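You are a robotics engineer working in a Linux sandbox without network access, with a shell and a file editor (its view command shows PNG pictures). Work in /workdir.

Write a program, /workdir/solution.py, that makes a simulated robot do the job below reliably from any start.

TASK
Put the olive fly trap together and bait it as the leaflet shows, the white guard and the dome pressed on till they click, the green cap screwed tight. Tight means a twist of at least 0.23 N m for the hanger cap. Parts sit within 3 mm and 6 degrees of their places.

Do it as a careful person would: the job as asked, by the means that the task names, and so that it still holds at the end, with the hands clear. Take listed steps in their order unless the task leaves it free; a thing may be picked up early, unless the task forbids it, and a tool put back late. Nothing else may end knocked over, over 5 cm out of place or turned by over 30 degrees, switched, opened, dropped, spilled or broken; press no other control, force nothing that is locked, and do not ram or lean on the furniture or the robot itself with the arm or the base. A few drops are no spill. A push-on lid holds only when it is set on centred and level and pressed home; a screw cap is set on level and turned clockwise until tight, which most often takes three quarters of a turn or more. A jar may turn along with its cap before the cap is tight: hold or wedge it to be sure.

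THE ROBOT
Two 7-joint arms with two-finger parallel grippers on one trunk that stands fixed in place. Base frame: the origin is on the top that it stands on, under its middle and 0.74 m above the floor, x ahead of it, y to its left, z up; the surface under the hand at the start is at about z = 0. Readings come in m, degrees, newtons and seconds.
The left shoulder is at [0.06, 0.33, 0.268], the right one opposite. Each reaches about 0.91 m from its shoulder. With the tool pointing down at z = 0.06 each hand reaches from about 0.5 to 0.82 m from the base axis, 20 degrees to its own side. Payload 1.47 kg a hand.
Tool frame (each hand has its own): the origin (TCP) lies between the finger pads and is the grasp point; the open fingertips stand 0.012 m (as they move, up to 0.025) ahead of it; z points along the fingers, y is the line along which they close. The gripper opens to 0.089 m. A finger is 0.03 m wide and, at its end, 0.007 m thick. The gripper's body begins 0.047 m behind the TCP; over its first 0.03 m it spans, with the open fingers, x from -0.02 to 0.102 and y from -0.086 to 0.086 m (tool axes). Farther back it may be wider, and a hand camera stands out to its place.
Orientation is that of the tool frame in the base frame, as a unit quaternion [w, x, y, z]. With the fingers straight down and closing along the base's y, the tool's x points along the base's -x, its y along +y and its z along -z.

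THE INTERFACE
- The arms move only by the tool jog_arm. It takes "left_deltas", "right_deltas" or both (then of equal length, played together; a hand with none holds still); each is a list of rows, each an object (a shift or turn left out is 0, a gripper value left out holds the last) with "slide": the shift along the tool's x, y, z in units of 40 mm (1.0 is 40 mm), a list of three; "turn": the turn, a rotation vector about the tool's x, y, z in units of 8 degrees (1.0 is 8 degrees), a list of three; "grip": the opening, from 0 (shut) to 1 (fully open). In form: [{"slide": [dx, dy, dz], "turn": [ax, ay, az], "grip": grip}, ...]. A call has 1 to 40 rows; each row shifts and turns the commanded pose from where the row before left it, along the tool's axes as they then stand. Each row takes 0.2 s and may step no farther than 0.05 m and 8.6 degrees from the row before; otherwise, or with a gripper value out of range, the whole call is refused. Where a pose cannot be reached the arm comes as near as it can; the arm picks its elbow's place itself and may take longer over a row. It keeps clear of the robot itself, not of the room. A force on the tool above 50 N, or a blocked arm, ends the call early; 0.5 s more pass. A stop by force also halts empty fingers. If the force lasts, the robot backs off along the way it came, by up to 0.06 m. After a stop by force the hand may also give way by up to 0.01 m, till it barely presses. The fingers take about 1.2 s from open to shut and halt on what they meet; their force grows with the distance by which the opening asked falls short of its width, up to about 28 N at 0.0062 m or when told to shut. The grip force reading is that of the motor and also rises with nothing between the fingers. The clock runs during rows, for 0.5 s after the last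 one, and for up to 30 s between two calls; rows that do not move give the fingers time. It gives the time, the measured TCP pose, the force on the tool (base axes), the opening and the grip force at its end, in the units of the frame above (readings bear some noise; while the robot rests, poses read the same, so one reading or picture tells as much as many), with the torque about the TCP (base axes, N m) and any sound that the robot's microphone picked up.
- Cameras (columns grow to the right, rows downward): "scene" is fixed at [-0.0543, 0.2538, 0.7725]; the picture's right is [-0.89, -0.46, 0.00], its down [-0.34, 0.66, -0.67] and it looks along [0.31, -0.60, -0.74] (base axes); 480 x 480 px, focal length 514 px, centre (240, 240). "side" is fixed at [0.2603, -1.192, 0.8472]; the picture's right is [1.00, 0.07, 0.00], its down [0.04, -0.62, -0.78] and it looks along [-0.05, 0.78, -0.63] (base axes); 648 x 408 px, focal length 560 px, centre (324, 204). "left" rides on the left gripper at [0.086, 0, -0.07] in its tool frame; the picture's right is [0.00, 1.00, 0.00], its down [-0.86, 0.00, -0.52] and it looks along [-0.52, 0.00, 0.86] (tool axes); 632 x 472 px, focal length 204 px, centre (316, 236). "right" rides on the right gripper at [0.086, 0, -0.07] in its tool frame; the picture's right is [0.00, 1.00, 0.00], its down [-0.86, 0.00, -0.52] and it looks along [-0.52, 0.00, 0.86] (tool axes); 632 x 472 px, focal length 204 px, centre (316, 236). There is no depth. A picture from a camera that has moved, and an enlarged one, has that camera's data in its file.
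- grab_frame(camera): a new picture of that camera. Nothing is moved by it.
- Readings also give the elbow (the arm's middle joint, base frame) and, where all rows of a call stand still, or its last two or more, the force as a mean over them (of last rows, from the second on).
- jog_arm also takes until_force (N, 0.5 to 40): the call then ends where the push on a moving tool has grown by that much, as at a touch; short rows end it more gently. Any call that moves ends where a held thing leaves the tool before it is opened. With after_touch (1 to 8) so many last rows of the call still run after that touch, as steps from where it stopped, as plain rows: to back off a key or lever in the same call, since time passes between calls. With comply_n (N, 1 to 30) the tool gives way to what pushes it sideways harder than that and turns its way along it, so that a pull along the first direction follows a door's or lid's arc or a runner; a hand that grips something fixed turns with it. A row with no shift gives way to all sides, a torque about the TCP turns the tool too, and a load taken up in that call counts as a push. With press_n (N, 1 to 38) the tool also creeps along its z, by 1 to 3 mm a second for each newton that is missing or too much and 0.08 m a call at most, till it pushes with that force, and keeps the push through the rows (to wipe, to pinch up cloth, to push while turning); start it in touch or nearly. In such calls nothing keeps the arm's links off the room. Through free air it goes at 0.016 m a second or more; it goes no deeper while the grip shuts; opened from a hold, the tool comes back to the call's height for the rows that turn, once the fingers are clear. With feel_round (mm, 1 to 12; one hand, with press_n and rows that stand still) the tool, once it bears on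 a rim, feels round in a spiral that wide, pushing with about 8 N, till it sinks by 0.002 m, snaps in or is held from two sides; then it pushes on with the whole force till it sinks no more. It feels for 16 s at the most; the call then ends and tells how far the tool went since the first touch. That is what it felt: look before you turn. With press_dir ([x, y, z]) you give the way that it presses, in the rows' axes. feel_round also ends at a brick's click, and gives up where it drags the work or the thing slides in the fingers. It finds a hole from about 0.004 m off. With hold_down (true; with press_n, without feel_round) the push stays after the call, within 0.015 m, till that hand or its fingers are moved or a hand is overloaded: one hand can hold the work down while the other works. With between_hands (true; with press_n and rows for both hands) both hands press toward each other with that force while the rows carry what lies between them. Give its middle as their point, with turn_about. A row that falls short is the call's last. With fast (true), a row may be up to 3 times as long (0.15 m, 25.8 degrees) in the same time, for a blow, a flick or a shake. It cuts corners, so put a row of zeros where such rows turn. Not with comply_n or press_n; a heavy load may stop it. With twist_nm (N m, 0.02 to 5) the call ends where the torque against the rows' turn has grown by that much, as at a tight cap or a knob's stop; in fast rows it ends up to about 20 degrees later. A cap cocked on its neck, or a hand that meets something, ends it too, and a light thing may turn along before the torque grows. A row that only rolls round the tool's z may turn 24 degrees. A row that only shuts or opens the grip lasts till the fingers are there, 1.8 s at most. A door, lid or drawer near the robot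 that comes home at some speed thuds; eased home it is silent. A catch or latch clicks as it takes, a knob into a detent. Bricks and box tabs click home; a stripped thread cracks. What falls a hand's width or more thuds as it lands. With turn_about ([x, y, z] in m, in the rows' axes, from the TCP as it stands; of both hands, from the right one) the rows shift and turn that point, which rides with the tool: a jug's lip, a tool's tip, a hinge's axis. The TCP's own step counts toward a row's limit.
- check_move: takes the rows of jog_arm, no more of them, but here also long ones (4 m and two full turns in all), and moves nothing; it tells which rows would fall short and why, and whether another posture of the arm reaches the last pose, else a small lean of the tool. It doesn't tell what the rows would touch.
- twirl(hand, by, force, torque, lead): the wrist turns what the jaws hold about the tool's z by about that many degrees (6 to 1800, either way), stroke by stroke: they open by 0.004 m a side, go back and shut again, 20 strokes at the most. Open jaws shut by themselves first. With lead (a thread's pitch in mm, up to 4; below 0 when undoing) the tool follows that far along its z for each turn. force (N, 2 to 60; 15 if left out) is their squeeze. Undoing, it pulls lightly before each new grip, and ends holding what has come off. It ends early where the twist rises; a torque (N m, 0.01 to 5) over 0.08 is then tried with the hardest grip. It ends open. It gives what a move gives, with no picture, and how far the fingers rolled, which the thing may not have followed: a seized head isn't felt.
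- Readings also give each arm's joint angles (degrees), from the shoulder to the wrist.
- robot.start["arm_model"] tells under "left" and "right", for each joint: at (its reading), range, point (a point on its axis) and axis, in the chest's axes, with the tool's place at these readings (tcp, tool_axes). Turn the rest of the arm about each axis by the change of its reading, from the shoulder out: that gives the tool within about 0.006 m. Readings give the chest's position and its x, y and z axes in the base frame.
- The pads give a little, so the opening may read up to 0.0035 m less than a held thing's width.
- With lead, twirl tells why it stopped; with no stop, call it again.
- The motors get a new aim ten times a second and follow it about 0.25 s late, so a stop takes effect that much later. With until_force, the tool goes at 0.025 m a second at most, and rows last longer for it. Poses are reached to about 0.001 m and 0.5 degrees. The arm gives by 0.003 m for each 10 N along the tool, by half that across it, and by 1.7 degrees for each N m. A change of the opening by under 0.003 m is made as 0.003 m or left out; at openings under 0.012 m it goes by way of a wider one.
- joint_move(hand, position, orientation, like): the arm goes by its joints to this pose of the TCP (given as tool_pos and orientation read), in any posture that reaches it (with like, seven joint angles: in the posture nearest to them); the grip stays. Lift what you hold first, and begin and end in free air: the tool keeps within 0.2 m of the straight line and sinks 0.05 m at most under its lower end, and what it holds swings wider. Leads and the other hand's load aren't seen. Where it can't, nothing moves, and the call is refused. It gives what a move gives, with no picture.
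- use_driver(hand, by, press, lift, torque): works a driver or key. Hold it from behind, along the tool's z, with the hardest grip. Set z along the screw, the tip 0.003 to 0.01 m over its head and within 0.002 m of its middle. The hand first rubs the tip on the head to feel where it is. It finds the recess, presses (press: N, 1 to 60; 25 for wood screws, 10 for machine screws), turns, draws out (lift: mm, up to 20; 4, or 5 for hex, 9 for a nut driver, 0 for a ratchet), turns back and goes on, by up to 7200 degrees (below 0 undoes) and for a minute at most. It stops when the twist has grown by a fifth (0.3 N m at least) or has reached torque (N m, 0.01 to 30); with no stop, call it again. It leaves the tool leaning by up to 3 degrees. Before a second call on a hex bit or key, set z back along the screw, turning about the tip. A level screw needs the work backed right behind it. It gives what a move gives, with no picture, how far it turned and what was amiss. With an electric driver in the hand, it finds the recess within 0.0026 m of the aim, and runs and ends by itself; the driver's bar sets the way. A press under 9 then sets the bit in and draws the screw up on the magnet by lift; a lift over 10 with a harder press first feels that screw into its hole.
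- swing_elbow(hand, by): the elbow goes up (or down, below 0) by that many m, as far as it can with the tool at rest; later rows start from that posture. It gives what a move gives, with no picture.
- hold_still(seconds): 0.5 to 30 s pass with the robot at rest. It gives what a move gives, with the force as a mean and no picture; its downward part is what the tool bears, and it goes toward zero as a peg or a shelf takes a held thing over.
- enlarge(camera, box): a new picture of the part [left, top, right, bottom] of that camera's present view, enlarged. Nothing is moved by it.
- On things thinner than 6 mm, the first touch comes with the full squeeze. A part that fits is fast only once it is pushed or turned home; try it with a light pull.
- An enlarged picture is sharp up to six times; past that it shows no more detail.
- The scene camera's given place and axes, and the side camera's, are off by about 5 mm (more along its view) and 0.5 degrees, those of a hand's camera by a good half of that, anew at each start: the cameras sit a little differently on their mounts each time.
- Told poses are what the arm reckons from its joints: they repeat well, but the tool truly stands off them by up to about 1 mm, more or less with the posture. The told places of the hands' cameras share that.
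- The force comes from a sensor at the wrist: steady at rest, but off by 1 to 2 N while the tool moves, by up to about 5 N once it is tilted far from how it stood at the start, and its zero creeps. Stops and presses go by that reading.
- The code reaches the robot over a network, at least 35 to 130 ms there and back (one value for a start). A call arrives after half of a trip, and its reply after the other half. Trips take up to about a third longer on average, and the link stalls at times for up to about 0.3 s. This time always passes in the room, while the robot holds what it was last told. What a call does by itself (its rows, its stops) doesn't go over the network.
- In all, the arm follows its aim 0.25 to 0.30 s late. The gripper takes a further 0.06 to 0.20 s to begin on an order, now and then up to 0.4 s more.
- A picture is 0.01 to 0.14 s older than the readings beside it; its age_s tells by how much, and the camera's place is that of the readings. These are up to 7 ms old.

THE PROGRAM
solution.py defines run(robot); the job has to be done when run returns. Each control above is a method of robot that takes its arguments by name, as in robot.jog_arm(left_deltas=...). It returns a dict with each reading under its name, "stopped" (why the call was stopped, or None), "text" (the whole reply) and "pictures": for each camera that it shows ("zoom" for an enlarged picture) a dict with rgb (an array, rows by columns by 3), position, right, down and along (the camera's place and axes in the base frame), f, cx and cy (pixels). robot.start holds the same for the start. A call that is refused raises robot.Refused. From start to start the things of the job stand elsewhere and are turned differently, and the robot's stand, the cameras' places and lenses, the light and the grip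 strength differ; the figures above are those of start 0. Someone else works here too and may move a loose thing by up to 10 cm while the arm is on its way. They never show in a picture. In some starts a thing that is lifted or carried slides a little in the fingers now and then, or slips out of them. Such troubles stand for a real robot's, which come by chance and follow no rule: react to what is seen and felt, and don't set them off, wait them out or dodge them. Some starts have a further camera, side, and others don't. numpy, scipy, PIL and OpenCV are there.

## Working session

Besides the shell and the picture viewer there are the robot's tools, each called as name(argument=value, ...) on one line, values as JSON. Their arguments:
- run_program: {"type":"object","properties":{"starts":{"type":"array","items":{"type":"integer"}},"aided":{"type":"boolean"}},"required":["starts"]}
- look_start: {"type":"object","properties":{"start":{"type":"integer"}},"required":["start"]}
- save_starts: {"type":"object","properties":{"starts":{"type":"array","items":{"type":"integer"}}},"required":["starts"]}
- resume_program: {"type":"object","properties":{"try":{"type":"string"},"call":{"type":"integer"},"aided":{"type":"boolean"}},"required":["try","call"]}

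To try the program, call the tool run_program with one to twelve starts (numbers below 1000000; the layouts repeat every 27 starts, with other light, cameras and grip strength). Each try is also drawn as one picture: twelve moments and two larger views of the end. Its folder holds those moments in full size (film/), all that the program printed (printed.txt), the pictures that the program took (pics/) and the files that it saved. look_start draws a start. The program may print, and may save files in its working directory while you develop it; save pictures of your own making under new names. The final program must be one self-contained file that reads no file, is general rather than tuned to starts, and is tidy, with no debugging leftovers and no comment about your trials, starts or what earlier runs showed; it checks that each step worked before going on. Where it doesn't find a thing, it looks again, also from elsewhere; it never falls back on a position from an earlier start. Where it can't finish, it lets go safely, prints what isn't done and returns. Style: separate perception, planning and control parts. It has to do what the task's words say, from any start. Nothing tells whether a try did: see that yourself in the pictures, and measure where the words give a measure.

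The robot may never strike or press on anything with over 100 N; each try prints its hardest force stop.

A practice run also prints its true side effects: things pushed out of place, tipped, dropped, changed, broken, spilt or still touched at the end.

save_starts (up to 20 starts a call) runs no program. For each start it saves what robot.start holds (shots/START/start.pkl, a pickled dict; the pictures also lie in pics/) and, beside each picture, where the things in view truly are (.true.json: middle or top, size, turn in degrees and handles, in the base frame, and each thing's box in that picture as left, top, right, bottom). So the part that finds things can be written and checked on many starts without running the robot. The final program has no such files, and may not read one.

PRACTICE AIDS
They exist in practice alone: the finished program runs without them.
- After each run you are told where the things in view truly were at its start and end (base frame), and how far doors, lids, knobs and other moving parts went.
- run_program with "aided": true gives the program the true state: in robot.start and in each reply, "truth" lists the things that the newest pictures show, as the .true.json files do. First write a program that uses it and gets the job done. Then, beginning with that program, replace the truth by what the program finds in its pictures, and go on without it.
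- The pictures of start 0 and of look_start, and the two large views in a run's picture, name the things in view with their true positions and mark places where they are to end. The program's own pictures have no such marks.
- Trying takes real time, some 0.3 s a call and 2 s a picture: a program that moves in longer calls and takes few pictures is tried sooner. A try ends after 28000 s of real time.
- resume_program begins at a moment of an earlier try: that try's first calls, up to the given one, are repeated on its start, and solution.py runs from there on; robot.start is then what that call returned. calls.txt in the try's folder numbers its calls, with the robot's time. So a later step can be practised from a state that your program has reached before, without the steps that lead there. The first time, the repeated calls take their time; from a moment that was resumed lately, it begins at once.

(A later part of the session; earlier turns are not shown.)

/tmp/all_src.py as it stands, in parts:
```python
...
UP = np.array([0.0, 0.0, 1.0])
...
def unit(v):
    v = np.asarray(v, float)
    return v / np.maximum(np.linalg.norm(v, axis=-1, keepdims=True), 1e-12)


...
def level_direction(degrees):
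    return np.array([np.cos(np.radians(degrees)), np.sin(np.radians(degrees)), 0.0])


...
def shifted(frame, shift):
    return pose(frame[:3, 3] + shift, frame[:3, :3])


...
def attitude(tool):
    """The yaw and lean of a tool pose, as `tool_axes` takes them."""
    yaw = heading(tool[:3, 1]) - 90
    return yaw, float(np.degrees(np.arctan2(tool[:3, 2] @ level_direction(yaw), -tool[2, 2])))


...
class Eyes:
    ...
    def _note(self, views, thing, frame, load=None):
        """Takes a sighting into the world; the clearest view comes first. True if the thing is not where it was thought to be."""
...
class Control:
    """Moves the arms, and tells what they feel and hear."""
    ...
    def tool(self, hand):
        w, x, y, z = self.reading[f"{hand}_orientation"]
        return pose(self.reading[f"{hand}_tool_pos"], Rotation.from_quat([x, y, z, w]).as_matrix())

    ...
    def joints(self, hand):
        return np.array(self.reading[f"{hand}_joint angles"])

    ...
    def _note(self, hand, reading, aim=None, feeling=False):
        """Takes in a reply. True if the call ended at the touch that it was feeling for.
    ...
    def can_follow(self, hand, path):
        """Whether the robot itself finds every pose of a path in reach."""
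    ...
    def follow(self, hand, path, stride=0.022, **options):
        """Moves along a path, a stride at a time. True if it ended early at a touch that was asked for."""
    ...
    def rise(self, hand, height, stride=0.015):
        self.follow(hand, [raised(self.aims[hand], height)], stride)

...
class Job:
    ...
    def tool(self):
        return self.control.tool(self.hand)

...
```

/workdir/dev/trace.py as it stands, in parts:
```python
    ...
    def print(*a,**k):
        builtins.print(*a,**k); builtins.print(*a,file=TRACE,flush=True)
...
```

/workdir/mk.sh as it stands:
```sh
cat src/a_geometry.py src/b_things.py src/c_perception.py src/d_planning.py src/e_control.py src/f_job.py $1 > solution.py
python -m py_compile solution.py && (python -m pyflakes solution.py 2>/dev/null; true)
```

View /workdir/v/a.png

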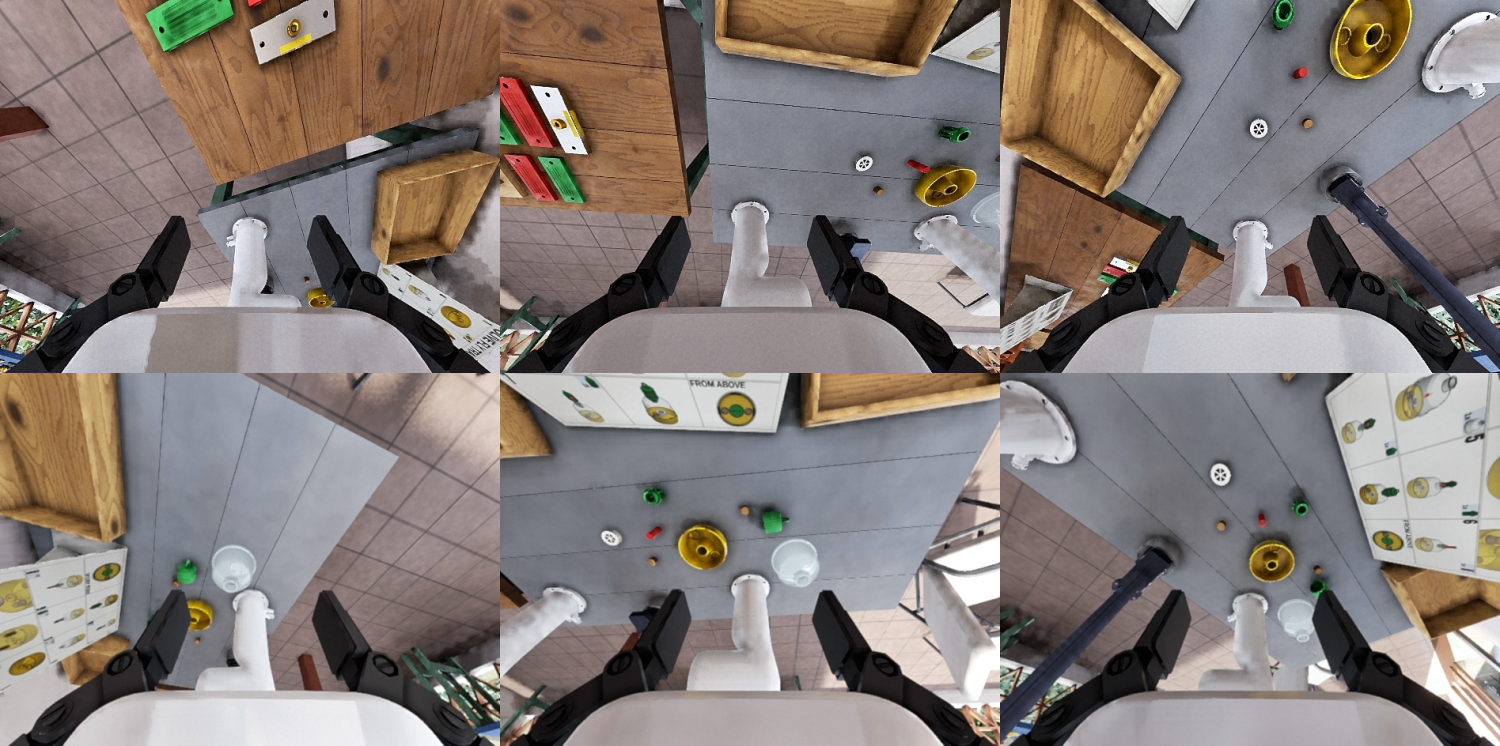

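View /workdir/v/b.png

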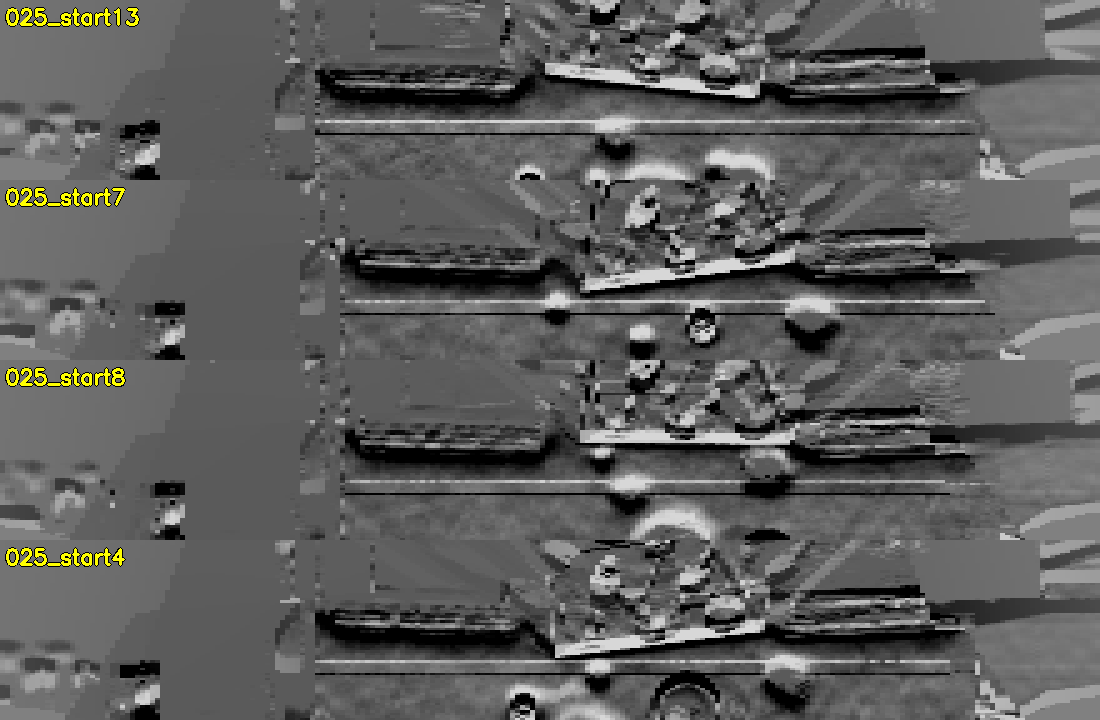

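```bash
cd /workdir; grep -v CANNOT runs/025_start12/trace.txt | awk '/^ +4[0-9][0-9]\.[0-9] /{f=1} f' | cut -c1-200 | grep -v "glance  -> False  $" | head -110
```

```text
   403.5 r feel_down<pick<take_something p[233.9, -79.3, 31.2] y -60 l 34 w67.7 F[0.1, -0.7, 0.8] Tz0.03 q3 3 q6 54 q7 -24  
     #66 refine hanger cap -> None  
   405.5 r shut<pick<take_something     p[233.9, -79.3, 31.2] y -60 l 34 w50.0 F[0.3, -0.7, 1.1] Tz0.01 q3 3 q6 54 q7 -24  
   415.6 r set_down<bring<mount         p[337.3, -136.0, 47.0] y-240 l-56 w50.0 F[0.3, -0.4, 0.7] Tz-0.01 q3 123 q6 55 q7 136  
     #66 hold hanger cap -> same  
   416.5 r set_down<bring<mount         p[337.6, -137.2, 45.8] y-240 l-56 w50.0 F[0.2, -0.3, 0.7] Tz0.00 q3 123 q6 54 q7 136  
   418.8 r feel_down<set_down<bring     p[338.1, -136.4, 34.6] y-240 l-56 w50.0 F[0.5, -0.2, 1.4] Tz0.00 q3 124 q6 53 q7 136 stopped in row 9 (right hand): the force on the tool changed by as much as 
   420.0 r open<let_go<set_down         p[338.0, -136.4, 34.6] y-240 l-56 w62.0 F[0.2, -0.3, 0.8] Tz0.00 q3 124 q6 53 q7 136  
   421.7 r back_off<set_down<bring      p[309.0, -86.4, 73.7] y-240 l-56 w62.0 F[0.3, -0.4, 0.8] Tz-0.01 q3 124 q6 65 q7 136  
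   424.4 r lift_to<back_off<set_down    p[308.6, -86.5, 208.7] y-240 l-56 w62.0 F[0.3, -0.4, 0.4] Tz-0.02 q3 106 q6 87 q7 136  
   425.7 r lift_to<leap<rest            p[309.5, -86.8, 250.1] y-240 l-56 w62.0 F[0.4, -0.1, 0.4] Tz-0.04 q3 100 q6 96 q7 137  
   429.2 r leap<rest<use                p[179.3, -659.5, 349.7] y-250 l -0 w62.0 F[0.9, -0.3, 0.6] Tz0.00 q3 -3 q6 84 q7 1  
   430.1 l leap<way_to_grasp<take_something p[172.6, 639.8, 349.6] y-110 l -0 w62.0 F[0.5, -0.4, 0.1] Tz0.01 q3 -2 q6 85 q7 1  
   433.2 l leap<way_to_grasp<take_something p[293.0, 96.4, 349.8] y-225 l -0 w62.0 F[0.3, -0.5, 0.0] Tz0.00 q3 1 q6 85 q7 -0  
   435.4 l leap<way_to_grasp<take_something p[340.7, -142.0, 200.2] y  60 l  0 w62.0 F[0.1, -0.6, 0.1] Tz-0.01 q3 2 q6 63 q7 -60  
   436.5 l open<pick<take_something     p[340.8, -141.8, 200.2] y  60 l  0 w68.0 F[0.0, -0.4, 0.2] Tz-0.01 q3 2 q6 63 q7 -60  
   437.3 l pick<take_something<bring    p[340.8, -141.8, 200.2] y  60 l  0 w68.0 F[0.1, -0.3, 0.2] Tz0.00 q3 2 q6 63 q7 -60  
     #67 glance  -> False  hanger cap [-1.9, -1.0, 0.0] turn 0
   439.0 l pick<take_something<bring    p[338.9, -142.9, 91.7] y  60 l  0 w68.0 F[0.1, -0.5, 0.2] Tz0.00 q3 3 q6 48 q7 -59  
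     #68 watch hanger cap -> False  hanger cap [1.3, 0.3, 0.0] turn 0
   440.0 l pick<take_something<bring    p[340.1, -142.6, 86.5] y  60 l -0 w68.0 F[0.2, -0.5, 0.0] Tz0.01 q3 3 q6 47 q7 -59  
   443.2 l feel_down<pick<take_something p[340.0, -142.3, 34.1] y  60 l  0 w68.0 F[0.4, -0.6, 0.4] Tz0.01 q3 3 q6 40 q7 -59  
     #69 refine hanger cap -> None  hanger cap [0.3, -0.0, 0.0] turn 0
   444.1 l pick<take_something<bring    p[340.1, -142.4, 34.6] y  60 l  0 w68.0 F[0.4, -0.5, 0.2] Tz0.00 q3 3 q6 40 q7 -59  
   446.1 l shut<pick<take_something     p[340.5, -141.9, 34.5] y  60 l -0 w50.0 F[0.3, -0.4, 0.6] Tz0.00 q3 3 q6 40 q7 -59  
   449.0 l line_up<insert<bring         p[335.5, 46.7, 86.7] y  76 l -0 w17.2 F[0.3, -0.6, -0.2] Tz0.00 q3 -3 q6 37 q7 -58 stopped in row 11 (left hand): the held thing left the tool; the commanded po
hanger cap: it slipped out of the fingers
   450.7 l back_off<regain              p[335.3, 47.3, 156.9] y  76 l -0 w0.0 F[0.5, -0.9, 0.3] Tz0.01 q3 -2 q6 50 q7 -58  
   452.1 l lift_to<back_off<regain      p[335.0, 47.3, 209.4] y  76 l -0 w0.0 F[0.2, -0.6, -0.1] Tz0.00 q3 -2 q6 59 q7 -58  
   453.8 l lift_to<find_missing<bring   p[335.1, 47.2, 270.7] y  76 l -0 w0.0 F[0.4, -0.9, 0.1] Tz0.00 q3 -2 q6 69 q7 -58  
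   456.3 l find_missing<bring<mount     p[314.8, 68.1, 269.8] y-226 l -0 w0.0 F[0.4, -0.7, 0.3] Tz-0.01 q3 6 q6 70 q7 -2  
     #71 watch hanger cap -> False  hanger cap [0.1, -0.3, 0.0] turn 0
     #70 glance  -> True  hanger cap at [361.0, -12.0, 19.0] tilt 0 h 0
   458.9 l leap<way_to_grasp<take_something p[361.3, -12.3, 199.7] y  75 l  0 w0.0 F[0.2, -0.7, 0.2] Tz0.01 q3 4 q6 58 q7 -56  
   460.8 l open<pick<take_something     p[361.4, -11.9, 199.7] y  75 l  0 w68.0 F[0.2, -0.2, 0.3] Tz0.01 q3 4 q6 58 q7 -56  
   461.6 l pick<take_something<bring    p[361.4, -12.0, 199.7] y  75 l  0 w68.0 F[0.3, -0.7, 0.5] Tz0.01 q3 4 q6 58 q7 -56  
   463.5 l pick<take_something<bring    p[360.6, -12.0, 91.4] y  75 l  0 w68.0 F[0.4, -0.6, 0.1] Tz0.00 q3 5 q6 40 q7 -55  
     #73 watch hanger cap -> False  hanger cap [-0.1, 0.9, 0.0] turn 0
   464.4 l pick<take_something<bring    p[361.0, -10.7, 86.5] y  75 l  0 w68.0 F[0.4, -0.6, 0.3] Tz-0.01 q3 5 q6 39 q7 -55  
   467.7 l feel_down<pick<take_something p[361.1, -11.0, 34.5] y  75 l  0 w68.0 F[0.3, -0.6, 0.1] Tz0.00 q3 1 q6 31 q7 -55  
     #74 refine hanger cap -> None  hanger cap [0.2, -0.4, 0.0] turn 0
   469.9 l shut<pick<take_something     p[361.1, -11.2, 34.6] y  75 l  0 w50.0 F[0.2, -0.6, 0.4] Tz0.01 q3 1 q6 31 q7 -55  
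   472.4 l line_up<insert<bring         p[334.5, 81.6, 132.1] y  81 l  0 w13.6 F[0.4, -0.6, 0.4] Tz-0.01 q3 -0 q6 45 q7 -56 stopped in row 8 (left hand): the held thing left the tool; the commanded po
hanger cap: it slipped out of the fingers
   474.1 l back_off<regain              p[334.1, 81.6, 202.2] y  81 l  0 w0.0 F[0.3, -0.6, -0.3] Tz0.00 q3 -0 q6 58 q7 -56  
   474.9 l lift_to<back_off<regain      p[333.8, 81.8, 209.6] y  81 l  0 w0.0 F[0.4, -0.6, -0.1] Tz0.00 q3 -0 q6 60 q7 -56  
   476.6 l lift_to<find_missing<bring   p[333.9, 81.7, 270.5] y  81 l  0 w0.0 F[0.5, -0.6, 0.2] Tz-0.01 q3 0 q6 70 q7 -56  
   479.1 l find_missing<bring<mount     p[312.0, 101.5, 270.1] y-222 l  0 w0.0 F[0.3, -1.0, 0.0] Tz0.00 q3 8 q6 72 q7 -4  
     #76 watch hanger cap -> False  hanger cap [0.6, 1.8, 0.0] turn 0
     #75 glance  -> True  hanger cap at [314.0, -33.0, 25.0] tilt 90 h 78
   483.2 l leap<rest<use                p[179.2, 658.6, 349.8] y-110 l -0 w0.0 F[0.7, -0.8, 0.0] Tz0.01 q3 -2 q6 84 q7 1  
   486.4 r leap<way_to_grasp<take_something p[316.3, -18.8, 200.2] y-101 l 28 w62.0 F[0.5, -0.3, 0.8] Tz-0.03 q3 0 q6 88 q7 -19  
   487.7 r open<pick<take_something     p[316.6, -18.9, 200.4] y-101 l 28 w68.0 F[0.6, -0.5, 0.8] Tz-0.04 q3 0 q6 88 q7 -19  
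   488.5 r pick<take_something<bring    p[316.6, -18.9, 200.4] y-101 l 28 w68.0 F[0.6, -0.5, 0.6] Tz-0.05 q3 0 q6 88 q7 -19  
   490.2 r pick<take_something<bring    p[316.6, -19.5, 96.7] y-101 l 28 w68.0 F[0.5, -0.3, 0.8] Tz-0.04 q3 1 q6 73 q7 -16  
     #78 watch hanger cap -> True  hanger cap LOST
hanger cap: it is not where it was
   492.6 r back_off<regain              p[323.1, 13.3, 158.2] y-101 l 28 w68.0 F[0.9, -0.4, 0.6] Tz-0.07 q3 2 q6 84 q7 -17  
   494.0 r lift_to<back_off<regain      p[322.8, 12.5, 209.3] y-101 l 28 w68.0 F[0.6, -0.4, 0.3] Tz-0.05 q3 3 q6 91 q7 -18  
   495.7 r lift_to<find_missing<bring   p[322.9, 12.6, 271.1] y-101 l 28 w68.0 F[0.4, -0.3, 0.5] Tz-0.03 q3 3 q6 101 q7 -19  
   497.3 r leap<find_missing<bring      p[294.1, -55.5, 269.8] y-131 l  0 w68.0 F[0.5, -0.5, 0.4] Tz0.00 q3 -0 q6 70 q7 0  
     #80 watch hanger cap -> False  hanger cap [-0.8, -0.9, 0.0] turn 0
     #79 glance  -> True  hanger cap at [316.0, -26.0, 19.0] tilt 0 h 0
   501.3 r leap<rest<use                p[179.0, -658.9, 349.9] y-250 l -0 w68.0 F[0.6, -0.5, 0.5] Tz0.00 q3 -2 q6 84 q7 1  
   504.6 l leap<way_to_grasp<take_something p[315.9, -26.2, 199.9] y  75 l  0 w0.0 F[0.6, -0.5, 0.3] Tz-0.01 q3 5 q6 58 q7 -51  
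   506.5 l open<pick<take_something     p[316.3, -25.8, 199.8] y  75 l  0 w68.0 F[0.7, -0.4, 0.1] Tz0.00 q3 5 q6 57 q7 -51  
   507.3 l pick<take_something<bring    p[316.3, -25.9, 199.8] y  75 l  0 w68.0 F[0.5, -0.2, 0.0] Tz0.00 q3 5 q6 57 q7 -51  
     #82 watch hanger cap -> False  hanger cap [0.3, 0.9, 0.0] turn 0
     #81 glance  -> True  hanger cap [-4.9, -15.2, 0.0] turn 0
hanger cap: things are not where they were
   509.1 l lift_to<back_off<regain      p[316.0, -25.6, 210.1] y  75 l  0 w68.0 F[0.6, -0.5, 0.4] Tz-0.02 q3 5 q6 59 q7 -51  
   510.1 l open<pick<take_something     p[316.1, -25.6, 210.2] y  75 l  0 w68.0 F[0.8, -0.3, 0.1] Tz-0.01 q3 5 q6 59 q7 -51  
   511.4 l pick<take_something<bring    p[310.9, -40.8, 199.7] y  60 l  0 w68.0 F[0.8, -0.2, 0.2] Tz0.00 q3 6 q6 58 q7 -64  
   513.1 l pick<take_something<bring    p[311.6, -40.9, 91.2] y  60 l  0 w68.0 F[0.3, -0.4, 0.3] Tz0.01 q3 6 q6 40 q7 -63  
     #84 watch hanger cap -> False  hanger cap [-0.1, 1.3, 0.0] turn 0
   514.4 l pick<take_something<bring    p[311.3, -39.2, 85.6] y  60 l  0 w68.0 F[0.6, -0.6, 0.2] Tz-0.01 q3 6 q6 39 q7 -63  
   517.6 l feel_down<pick<take_something p[311.2, -39.5, 34.3] y  60 l  0 w68.0 F[0.7, -0.2, 0.4] Tz0.00 q3 2 q6 31 q7 -63  
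     #85 refine hanger cap -> None  
   519.6 l shut<pick<take_something     p[311.4, -39.7, 34.2] y  60 l  0 w50.8 F[0.7, -0.5, 0.3] Tz0.00 q3 2 q6 31 q7 -63  
   523.7 l line_up<insert<bring         p[276.3, 185.7, 205.6] y-225 l  0 w50.8 F[0.8, -0.2, 0.3] Tz0.00 q3 -2 q6 66 q7 -10  
     #86 hold hanger cap -> same  
     #87 watch base -> False  base [-0.3, 0.1, 0.0] turn 0
   524.8 l line_up<insert<bring         p[276.4, 185.6, 205.5] y-225 l  0 w50.8 F[0.5, -0.6, 0.3] Tz-0.01 q3 -2 q6 66 q7 -10  
   527.1 l feel_down<insert<bring       p[276.5, 185.8, 183.4] y-225 l  0 w50.8 F[0.6, -0.4, 0.8] Tz0.01 q3 -2 q6 62 q7 -10 stopped in row 7 (left hand): the force on the tool changed by as much as wa
   527.9 l insert<bring<mount           p[275.9, 186.0, 194.1] y-225 l  0 w50.8 F[0.3, -0.3, -0.1] Tz-0.01 q3 -2 q6 64 q7 -10  
   528.9 l line_up<insert<bring         p[274.8, 185.5, 206.0] y-225 l  0 w50.8 F[0.4, -0.5, -0.1] Tz0.00 q3 -2 q6 67 q7 -10  
     #88 hold hanger cap -> same  
     #89 watch base -> False  base [2.6, -2.0, 0.0] turn 0
   530.0 l line_up<insert<bring         p[277.6, 183.3, 206.1] y-225 l  0 w50.8 F[0.4, -0.4, -0.1] Tz-0.01 q3 -2 q6 66 q7 -10  
   532.3 l feel_down<insert<bring       p[277.4, 183.1, 183.1] y-225 l  0 w50.8 F[0.5, -0.1, 0.8] Tz-0.01 q3 -2 q6 62 q7 -10 stopped in row 7 (left hand): the force on the tool changed by as much as w
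   533.1 l insert<bring<mount           p[277.0, 183.3, 192.8] y-225 l  0 w50.8 F[0.4, -0.3, -0.3] Tz-0.01 q3 -2 q6 64 q7 -10  
   534.5 l line_up<insert<bring         p[278.9, 184.0, 206.0] y-225 l  0 w50.8 F[0.3, -0.3, -0.3] Tz0.00 q3 -2 q6 66 q7 -10  
     #90 hold hanger cap -> same  
     #91 watch base -> False  base [2.1, -1.9, 0.0] turn 0
   535.6 l line_up<insert<bring         p[280.9, 182.3, 205.4] y-225 l  0 w50.8 F[0.7, -0.4, -0.1] Tz0.00 q3 -2 q6 66 q7 -10  
   537.9 l feel_down<insert<bring       p[281.4, 182.0, 183.1] y-225 l  0 w50.4 F[0.6, 0.0, 0.6] Tz0.00 q3 -2 q6 61 q7 -10 stopped in row 7 (left hand): the force on the tool changed by as much as was
   538.7 l insert<bring<mount           p[281.0, 182.2, 193.1] y-225 l -0 w50.4 F[0.6, -0.5, -0.3] Tz-0.01 q3 -2 q6 63 q7 -10  
   539.9 l line_up<insert<bring         p[280.5, 181.3, 206.1] y-225 l  0 w50.4 F[0.3, -0.3, -0.4] Tz0.00 q3 -2 q6 66 q7 -10  
     #92 hold hanger cap -> same  
     #93 watch base -> False  base [2.9, -2.5, 0.0] turn 0
   541.0 l line_up<insert<bring         p[282.9, 178.9, 205.6] y-225 l -0 w50.4 F[0.6, -0.5, -0.1] Tz0.00 q3 -2 q6 65 q7 -10  
   543.3 l feel_down<insert<bring       p[282.4, 179.7, 183.0] y-225 l -0 w50.4 F[0.3, -0.7, 0.7] Tz-0.01 q3 -2 q6 61 q7 -10 stopped in row 7 (left hand): the force on the tool changed by as much as w
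   544.1 l insert<bring<mount           p[282.6, 179.2, 193.4] y-225 l -0 w50.4 F[0.5, -0.7, 0.1] Tz0.00 q3 -2 q6 63 q7 -10  
   546.5 l line_up<insert<bring         p[283.7, 179.5, 205.8] y  90 l  0 w50.4 F[0.3, -0.4, -0.1] Tz0.00 q3 -10 q6 66 q7 -49  
     #94 hold hanger cap -> same  
     #95 watch base -> False  base [1.5, -1.0, 0.0] turn 0
   547.6 l line_up<insert<bring         p[285.3, 177.7, 205.7] y-270 l  0 w50.4 F[0.5, -0.2, -0.1] Tz0.00 q3 -10 q6 66 q7 -49  
   550.0 l feel_down<insert<bring       p[284.7, 178.3, 182.9] y-270 l  0 w50.4 F[0.2, -0.2, 0.6] Tz0.00 q3 -10 q6 61 q7 -49 stopped in row 7 (left hand): the force on the tool changed by as much as w
   550.9 l insert<bring<mount           p[284.3, 178.5, 193.3] y  90 l  0 w50.4 F[0.4, -0.5, -0.3] Tz-0.01 q3 -10 q6 63 q7 -49  
   552.1 l line_up<insert<bring         p[284.7, 178.1, 205.8] y  90 l  0 w50.4 F[0.5, -0.5, 0.0] Tz0.00 q3 -10 q6 66 q7 -49  
```

View /workdir/runs/025_start12/film.png

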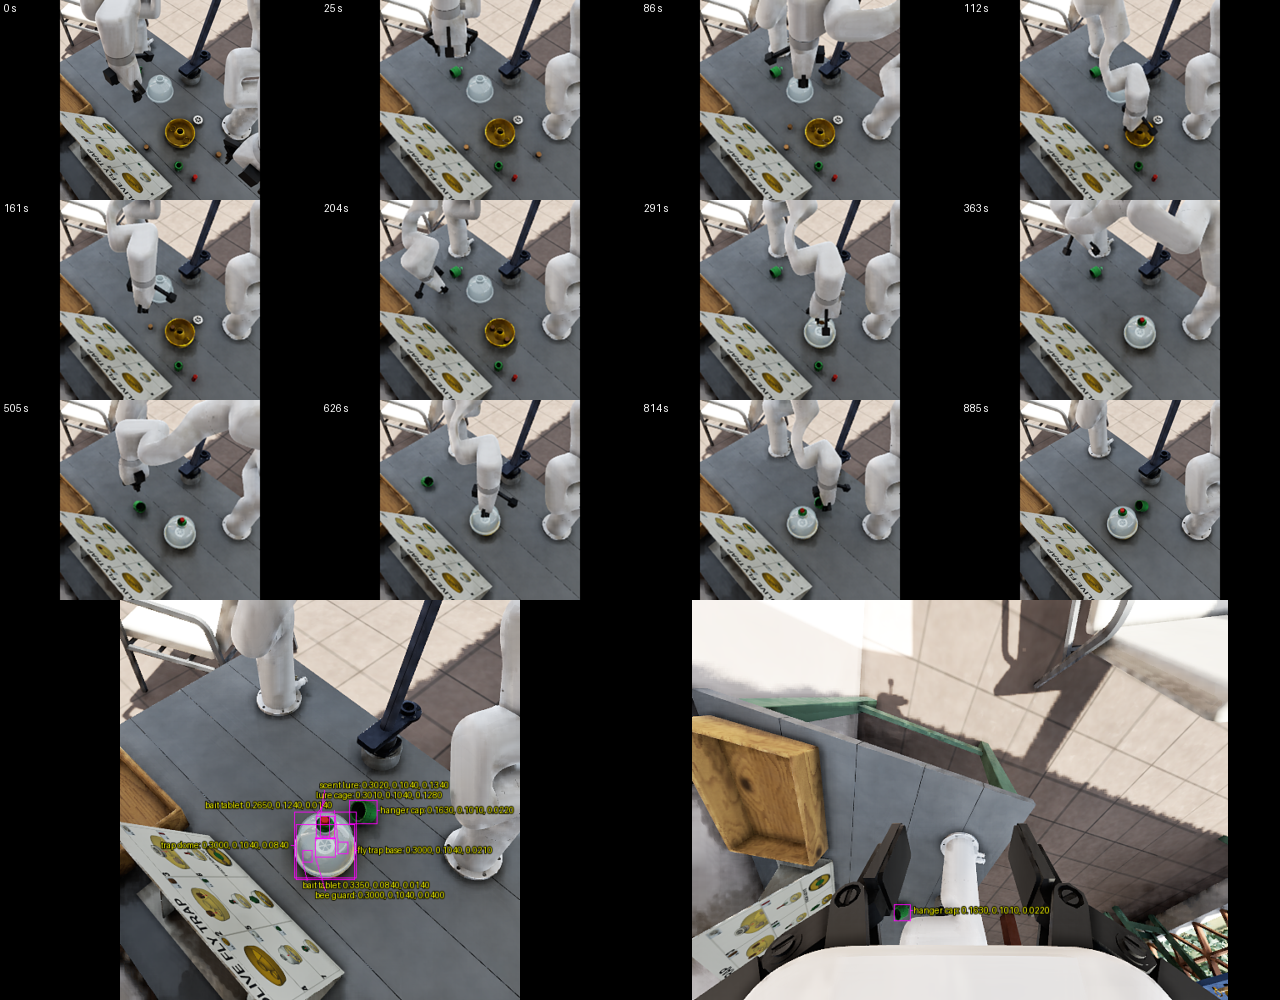

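```bash
cd /workdir; grep -n "33[0-9]\.[0-9]" runs/025_start5/calls.txt | head -12 | cut -c1-160; grep -n "19[3-9]\.[0-9]" runs/025_start8/calls.txt | head -12| cut -c1-160;  grep -n "32[2-4]\.[0-9]" runs/025_start2/calls.txt | head -12| cut -c1-160; grep -n "31[7-9]\.[0-9]" runs/025_start5/calls.txt | head -12| cut -c1-160
cat > dev/x1.py <<'E'


def show(c,hand,tag):
    T=c.tool(hand); r=c.reading
    print(tag,(T[:3,3]*1000).round(1),np.round(attitude(T)),np.round(c.joints(hand)),r[hand+'_elbow'],r.get('stopped'),[k for k in r if 'reach' in k])
def run(robot):
    c=Control(robot); hand='right' if robot.start['right_tool_pos'][2]<0.25 else 'left'
    show(c,hand,'start')
    T=c.tool(hand)
    for name,d in [('up',UP),('back',-T[:3,2])]+[(str(b),unit(level_direction(b)+0.5*UP)) for b in range(0,360,45)]:
        print(name,c.can_follow(hand,[shifted(T,0.04*d)]))
    try:
        r=robot.swing_elbow(hand=hand,by=0.3); print(r['text'][:400]); c._note(hand,r,feeling=True)
    except Exception as e: print('EXC',e)
    show(c,hand,'swung')
    T=c.tool(hand)
    for name,d in [('up',UP),('back',-T[:3,2])]+[(str(b),unit(level_direction(b)+0.5*UP)) for b in range(0,360,45)]:
        print(name,c.can_follow(hand,[shifted(T,0.04*d)]))
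    try: c.follow(hand,[shifted(T,-0.06*T[:3,2])])
    except Exception as e: print('EXC',e)
    show(c,hand,'back')
    try: c.rise(hand,0.06)
    except Exception as e: print('EXC',e)
    show(c,hand,'up')
E
sh mk.sh dev/x1.py
```

```text
250:250 331.1 s jog_arm
251:251 331.5 s check_move
252:252 334.4 s jog_arm
253:253 334.7 s check_move
254:254 335.9 s jog_arm
255:255 336.1 s check_move
256:256 336.9 s jog_arm
257:257 337.0 s check_move
258:258 337.7 s jog_arm
259:259 337.9 s check_move
260:260 338.9 s jog_arm
261:261 339.0 s check_move
128:128 193.8 s jog_arm
129:129 194.6 s jog_arm
130:130 196.6 s jog_arm
131:131 197.6 s check_move
132:132 197.7 s check_move
133:133 197.8 s check_move
134:134 198.0 s check_move
135:135 198.1 s check_move
136:136 198.2 s check_move
137:137 198.4 s check_move
138:138 198.6 s check_move
139:139 198.7 s check_move
248:248 323.9 s jog_arm
243:243 317.6 s jog_arm
244:244 319.6 s jog_arm
```

resume_program(try="025_start5", call=254)

```text
start 5: the program ran to its end; ended at 342 s after 23 calls; force stops 0; side effects: none; picture: runs/026_start5/film.png
truly, at the start (base frame, m): fly trap base middle [0.189, 0.013, 0.021], turned 173.0 degrees; bait tablet middle [0.179, 0.145, 0.01], turned 30.0 degrees; bait tablet middle [0.419, 0.224, 0.01], turned -7.0 degrees; lure cage middle [0.229, 0.317, 0.024], turned 8.0 degrees; scent lure middle [0.308, 0.187, 0.026], turned -68.0 degrees; bee guard middle [0.381, 0.064, 0.007], turned 107.0 degrees; trap dome middle [0.295, -0.208, 0.054], turned 154.0 degrees; hanger cap middle [0.258, -0.379, 0.025], turned -148.0 degrees; fly trap leaflet middle [0.598, -0.001, 0.133], turned -94.0 degrees; left harvest box middle [0.59, 0.44, 0.038], turned -92.0 degrees
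truly, at the end (base frame, m): fly trap base middle [0.19, 0.013, 0.021], turned 173.0 degrees; bait tablet middle [0.15, 0.018, 0.014], turned 9.0 degrees; bait tablet middle [0.229, 0.008, 0.014], turned 1.0 degrees; lure cage middle [0.19, 0.013, 0.128], turned -21.0 degrees; scent lure middle [0.19, 0.014, 0.134], turned -23.0 degrees; bee guard middle [0.19, 0.013, 0.04], turned -177.0 degrees; trap dome middle [0.19, 0.013, 0.084], turned -176.0 degrees; hanger cap middle [0.4, -0.079, 0.033], turned -150.0 degrees; fly trap leaflet middle [0.598, -0.001, 0.133], turned -94.0 degrees
start [395.  -82.5 151.5] [-150.  -56.] [-92.  -3. 138. 172.  16. -51.   0.] [0.0971, -0.2769, 0.559] stopped in row 4 (right hand): the arm was blocked (arm near the robot's body); the commanded pose is now the measured one []
up True
back True
0 True
45 True
90 True
135 True
180 True
225 True
270 True
315 True
time: 337.7
left_tool_pos: [0.1796, 0.6591, 0.3498]
left_orientation: [0.001, 0.819, 0.573, -0.002]
left_force: [0.2, -0.1, 0.1]
left_ft_torque: [0.03, 0.03, 0.01]
left_width: 0.0481
left_grasp_force: 0.0
left_joint angles: [-67.4, -24.5, -2.0, 120.6, -0.9, 84.1, 0.9]
left_elbow: [0.0299, 0.263, 0.5561]
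right_tool_pos: [0.395, -0.0826, 0.1512]
right_orientation: [-0.121, 0.852, 0.227, 0.456]
right
EXC the arm fell short
swung [395.  -82.6 151.2] [-150.  -56.] [-92.  -3. 138. 172.  16. -51.   0.] [0.0971, -0.2769, 0.559] None ['right hand out of reach, approached as far as the arm can']
up True
back True
0 True
45 True
90 True
135 True
180 True
225 True
270 True
315 True
EXC the arm fell short
back [365.9 -99.2 173.7] [-150.  -56.] [-119.   11.  172.  178.   29.  -46.   -9.] [0.0638, -0.337, 0.5657] None ['right hand out of reach, approached as far as the arm can']
up [366.1 -99.4 234.2] [-150.  -56.] [-112.   29.  176.  172.   66.  -33.  -43.] [0.028, -0.4192, 0.5501] None []
```

resume_program(try="025_start8", call=130)

```text
start 8: the program ran to its end; ended at 201 s after 23 calls; force stops 0; side effects: trap guard is still touched; picture: runs/027_start8/film.png
truly, at the start (base frame, m): fly trap base middle [0.262, -0.257, 0.021], turned -92.0 degrees; bait tablet middle [0.225, -0.142, 0.01], turned 160.0 degrees; bait tablet middle [0.208, -0.06, 0.01], turned 101.0 degrees; lure cage middle [0.388, -0.165, 0.024], turned 156.0 degrees; scent lure middle [0.458, -0.109, 0.026], turned -51.0 degrees; bee guard middle [0.114, -0.229, 0.007], turned -130.0 degrees; trap dome middle [0.241, -0.438, 0.054], turned 86.0 degrees; hanger cap middle [0.428, -0.436, 0.025], turned 132.0 degrees; fly trap leaflet middle [0.597, -0.274, 0.133], turned -90.0 degrees; left harvest box middle [0.59, 0.19, 0.038], turned -92.0 degrees; right harvest box middle [0.59, -0.69, 0.038], turned -88.0 degrees
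truly, at the end (base frame, m): fly trap base middle [0.312, 0.17, 0.021], turned -107.0 degrees; bait tablet middle [0.324, 0.21, 0.014], turned 129.0 degrees; bait tablet middle [0.3, 0.132, 0.014], turned 114.0 degrees; lure cage middle [0.388, -0.165, 0.024], turned 156.0 degrees; scent lure middle [0.458, -0.109, 0.026], turned -51.0 degrees; bee guard middle [0.195, -0.299, 0.114], turned -127.0 degrees; trap dome middle [0.241, -0.438, 0.054], turned 86.0 degrees; hanger cap middle [0.428, -0.436, 0.025], turned 132.0 degrees; fly trap leaflet middle [0.597, -0.274, 0.133], turned -90.0 degrees
start [ 158.1 -308.3   30.6] [-165.   40.] [46. 58. 34. 79. 13. 54. 74.] [0.2268, 0.1131, 0.3851] None []
up False
back True
0 True
45 True
90 False
135 False
180 False
225 False
270 False
315 True
time: 198.0
left_tool_pos: [0.1593, -0.3089, 0.0305]
left_orientation: [0.047, 0.932, 0.125, -0.338]
left_force: [-0.7, 0.3, 0.9]
left_ft_torque: [-0.01, -0.13, 0.03]
left_width: 0.0419
left_grasp_force: 27.3
left_joint angles: [58.2, 54.0, 16.4, 77.6, 31.5, 58.3, 64.9]
left_elbow: [0.1881, 0.096, 0.3992]
left hand out of reach, approached as far as the arm can: row 1
right_tool_pos: [0.1796, -0.6
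EXC the arm fell short
swung [ 159.3 -308.9   30.5] [-165.   40.] [58. 54. 16. 78. 32. 58. 65.] [0.1881, 0.096, 0.3992] None ['left hand out of reach, approached as far as the arm can']
up False
back True
0 True
45 True
90 False
135 False
180 False
225 False
270 False
315 True
back [ 195.9 -298.5   76.2] [-165.   40.] [55. 50. 16. 76. 30. 65. 66.] [0.196, 0.111, 0.416] None []
up [ 195.5 -298.4  136.7] [-165.   40.] [54. 45. 16. 75. 30. 70. 69.] [0.19, 0.123, 0.4381] None []
```

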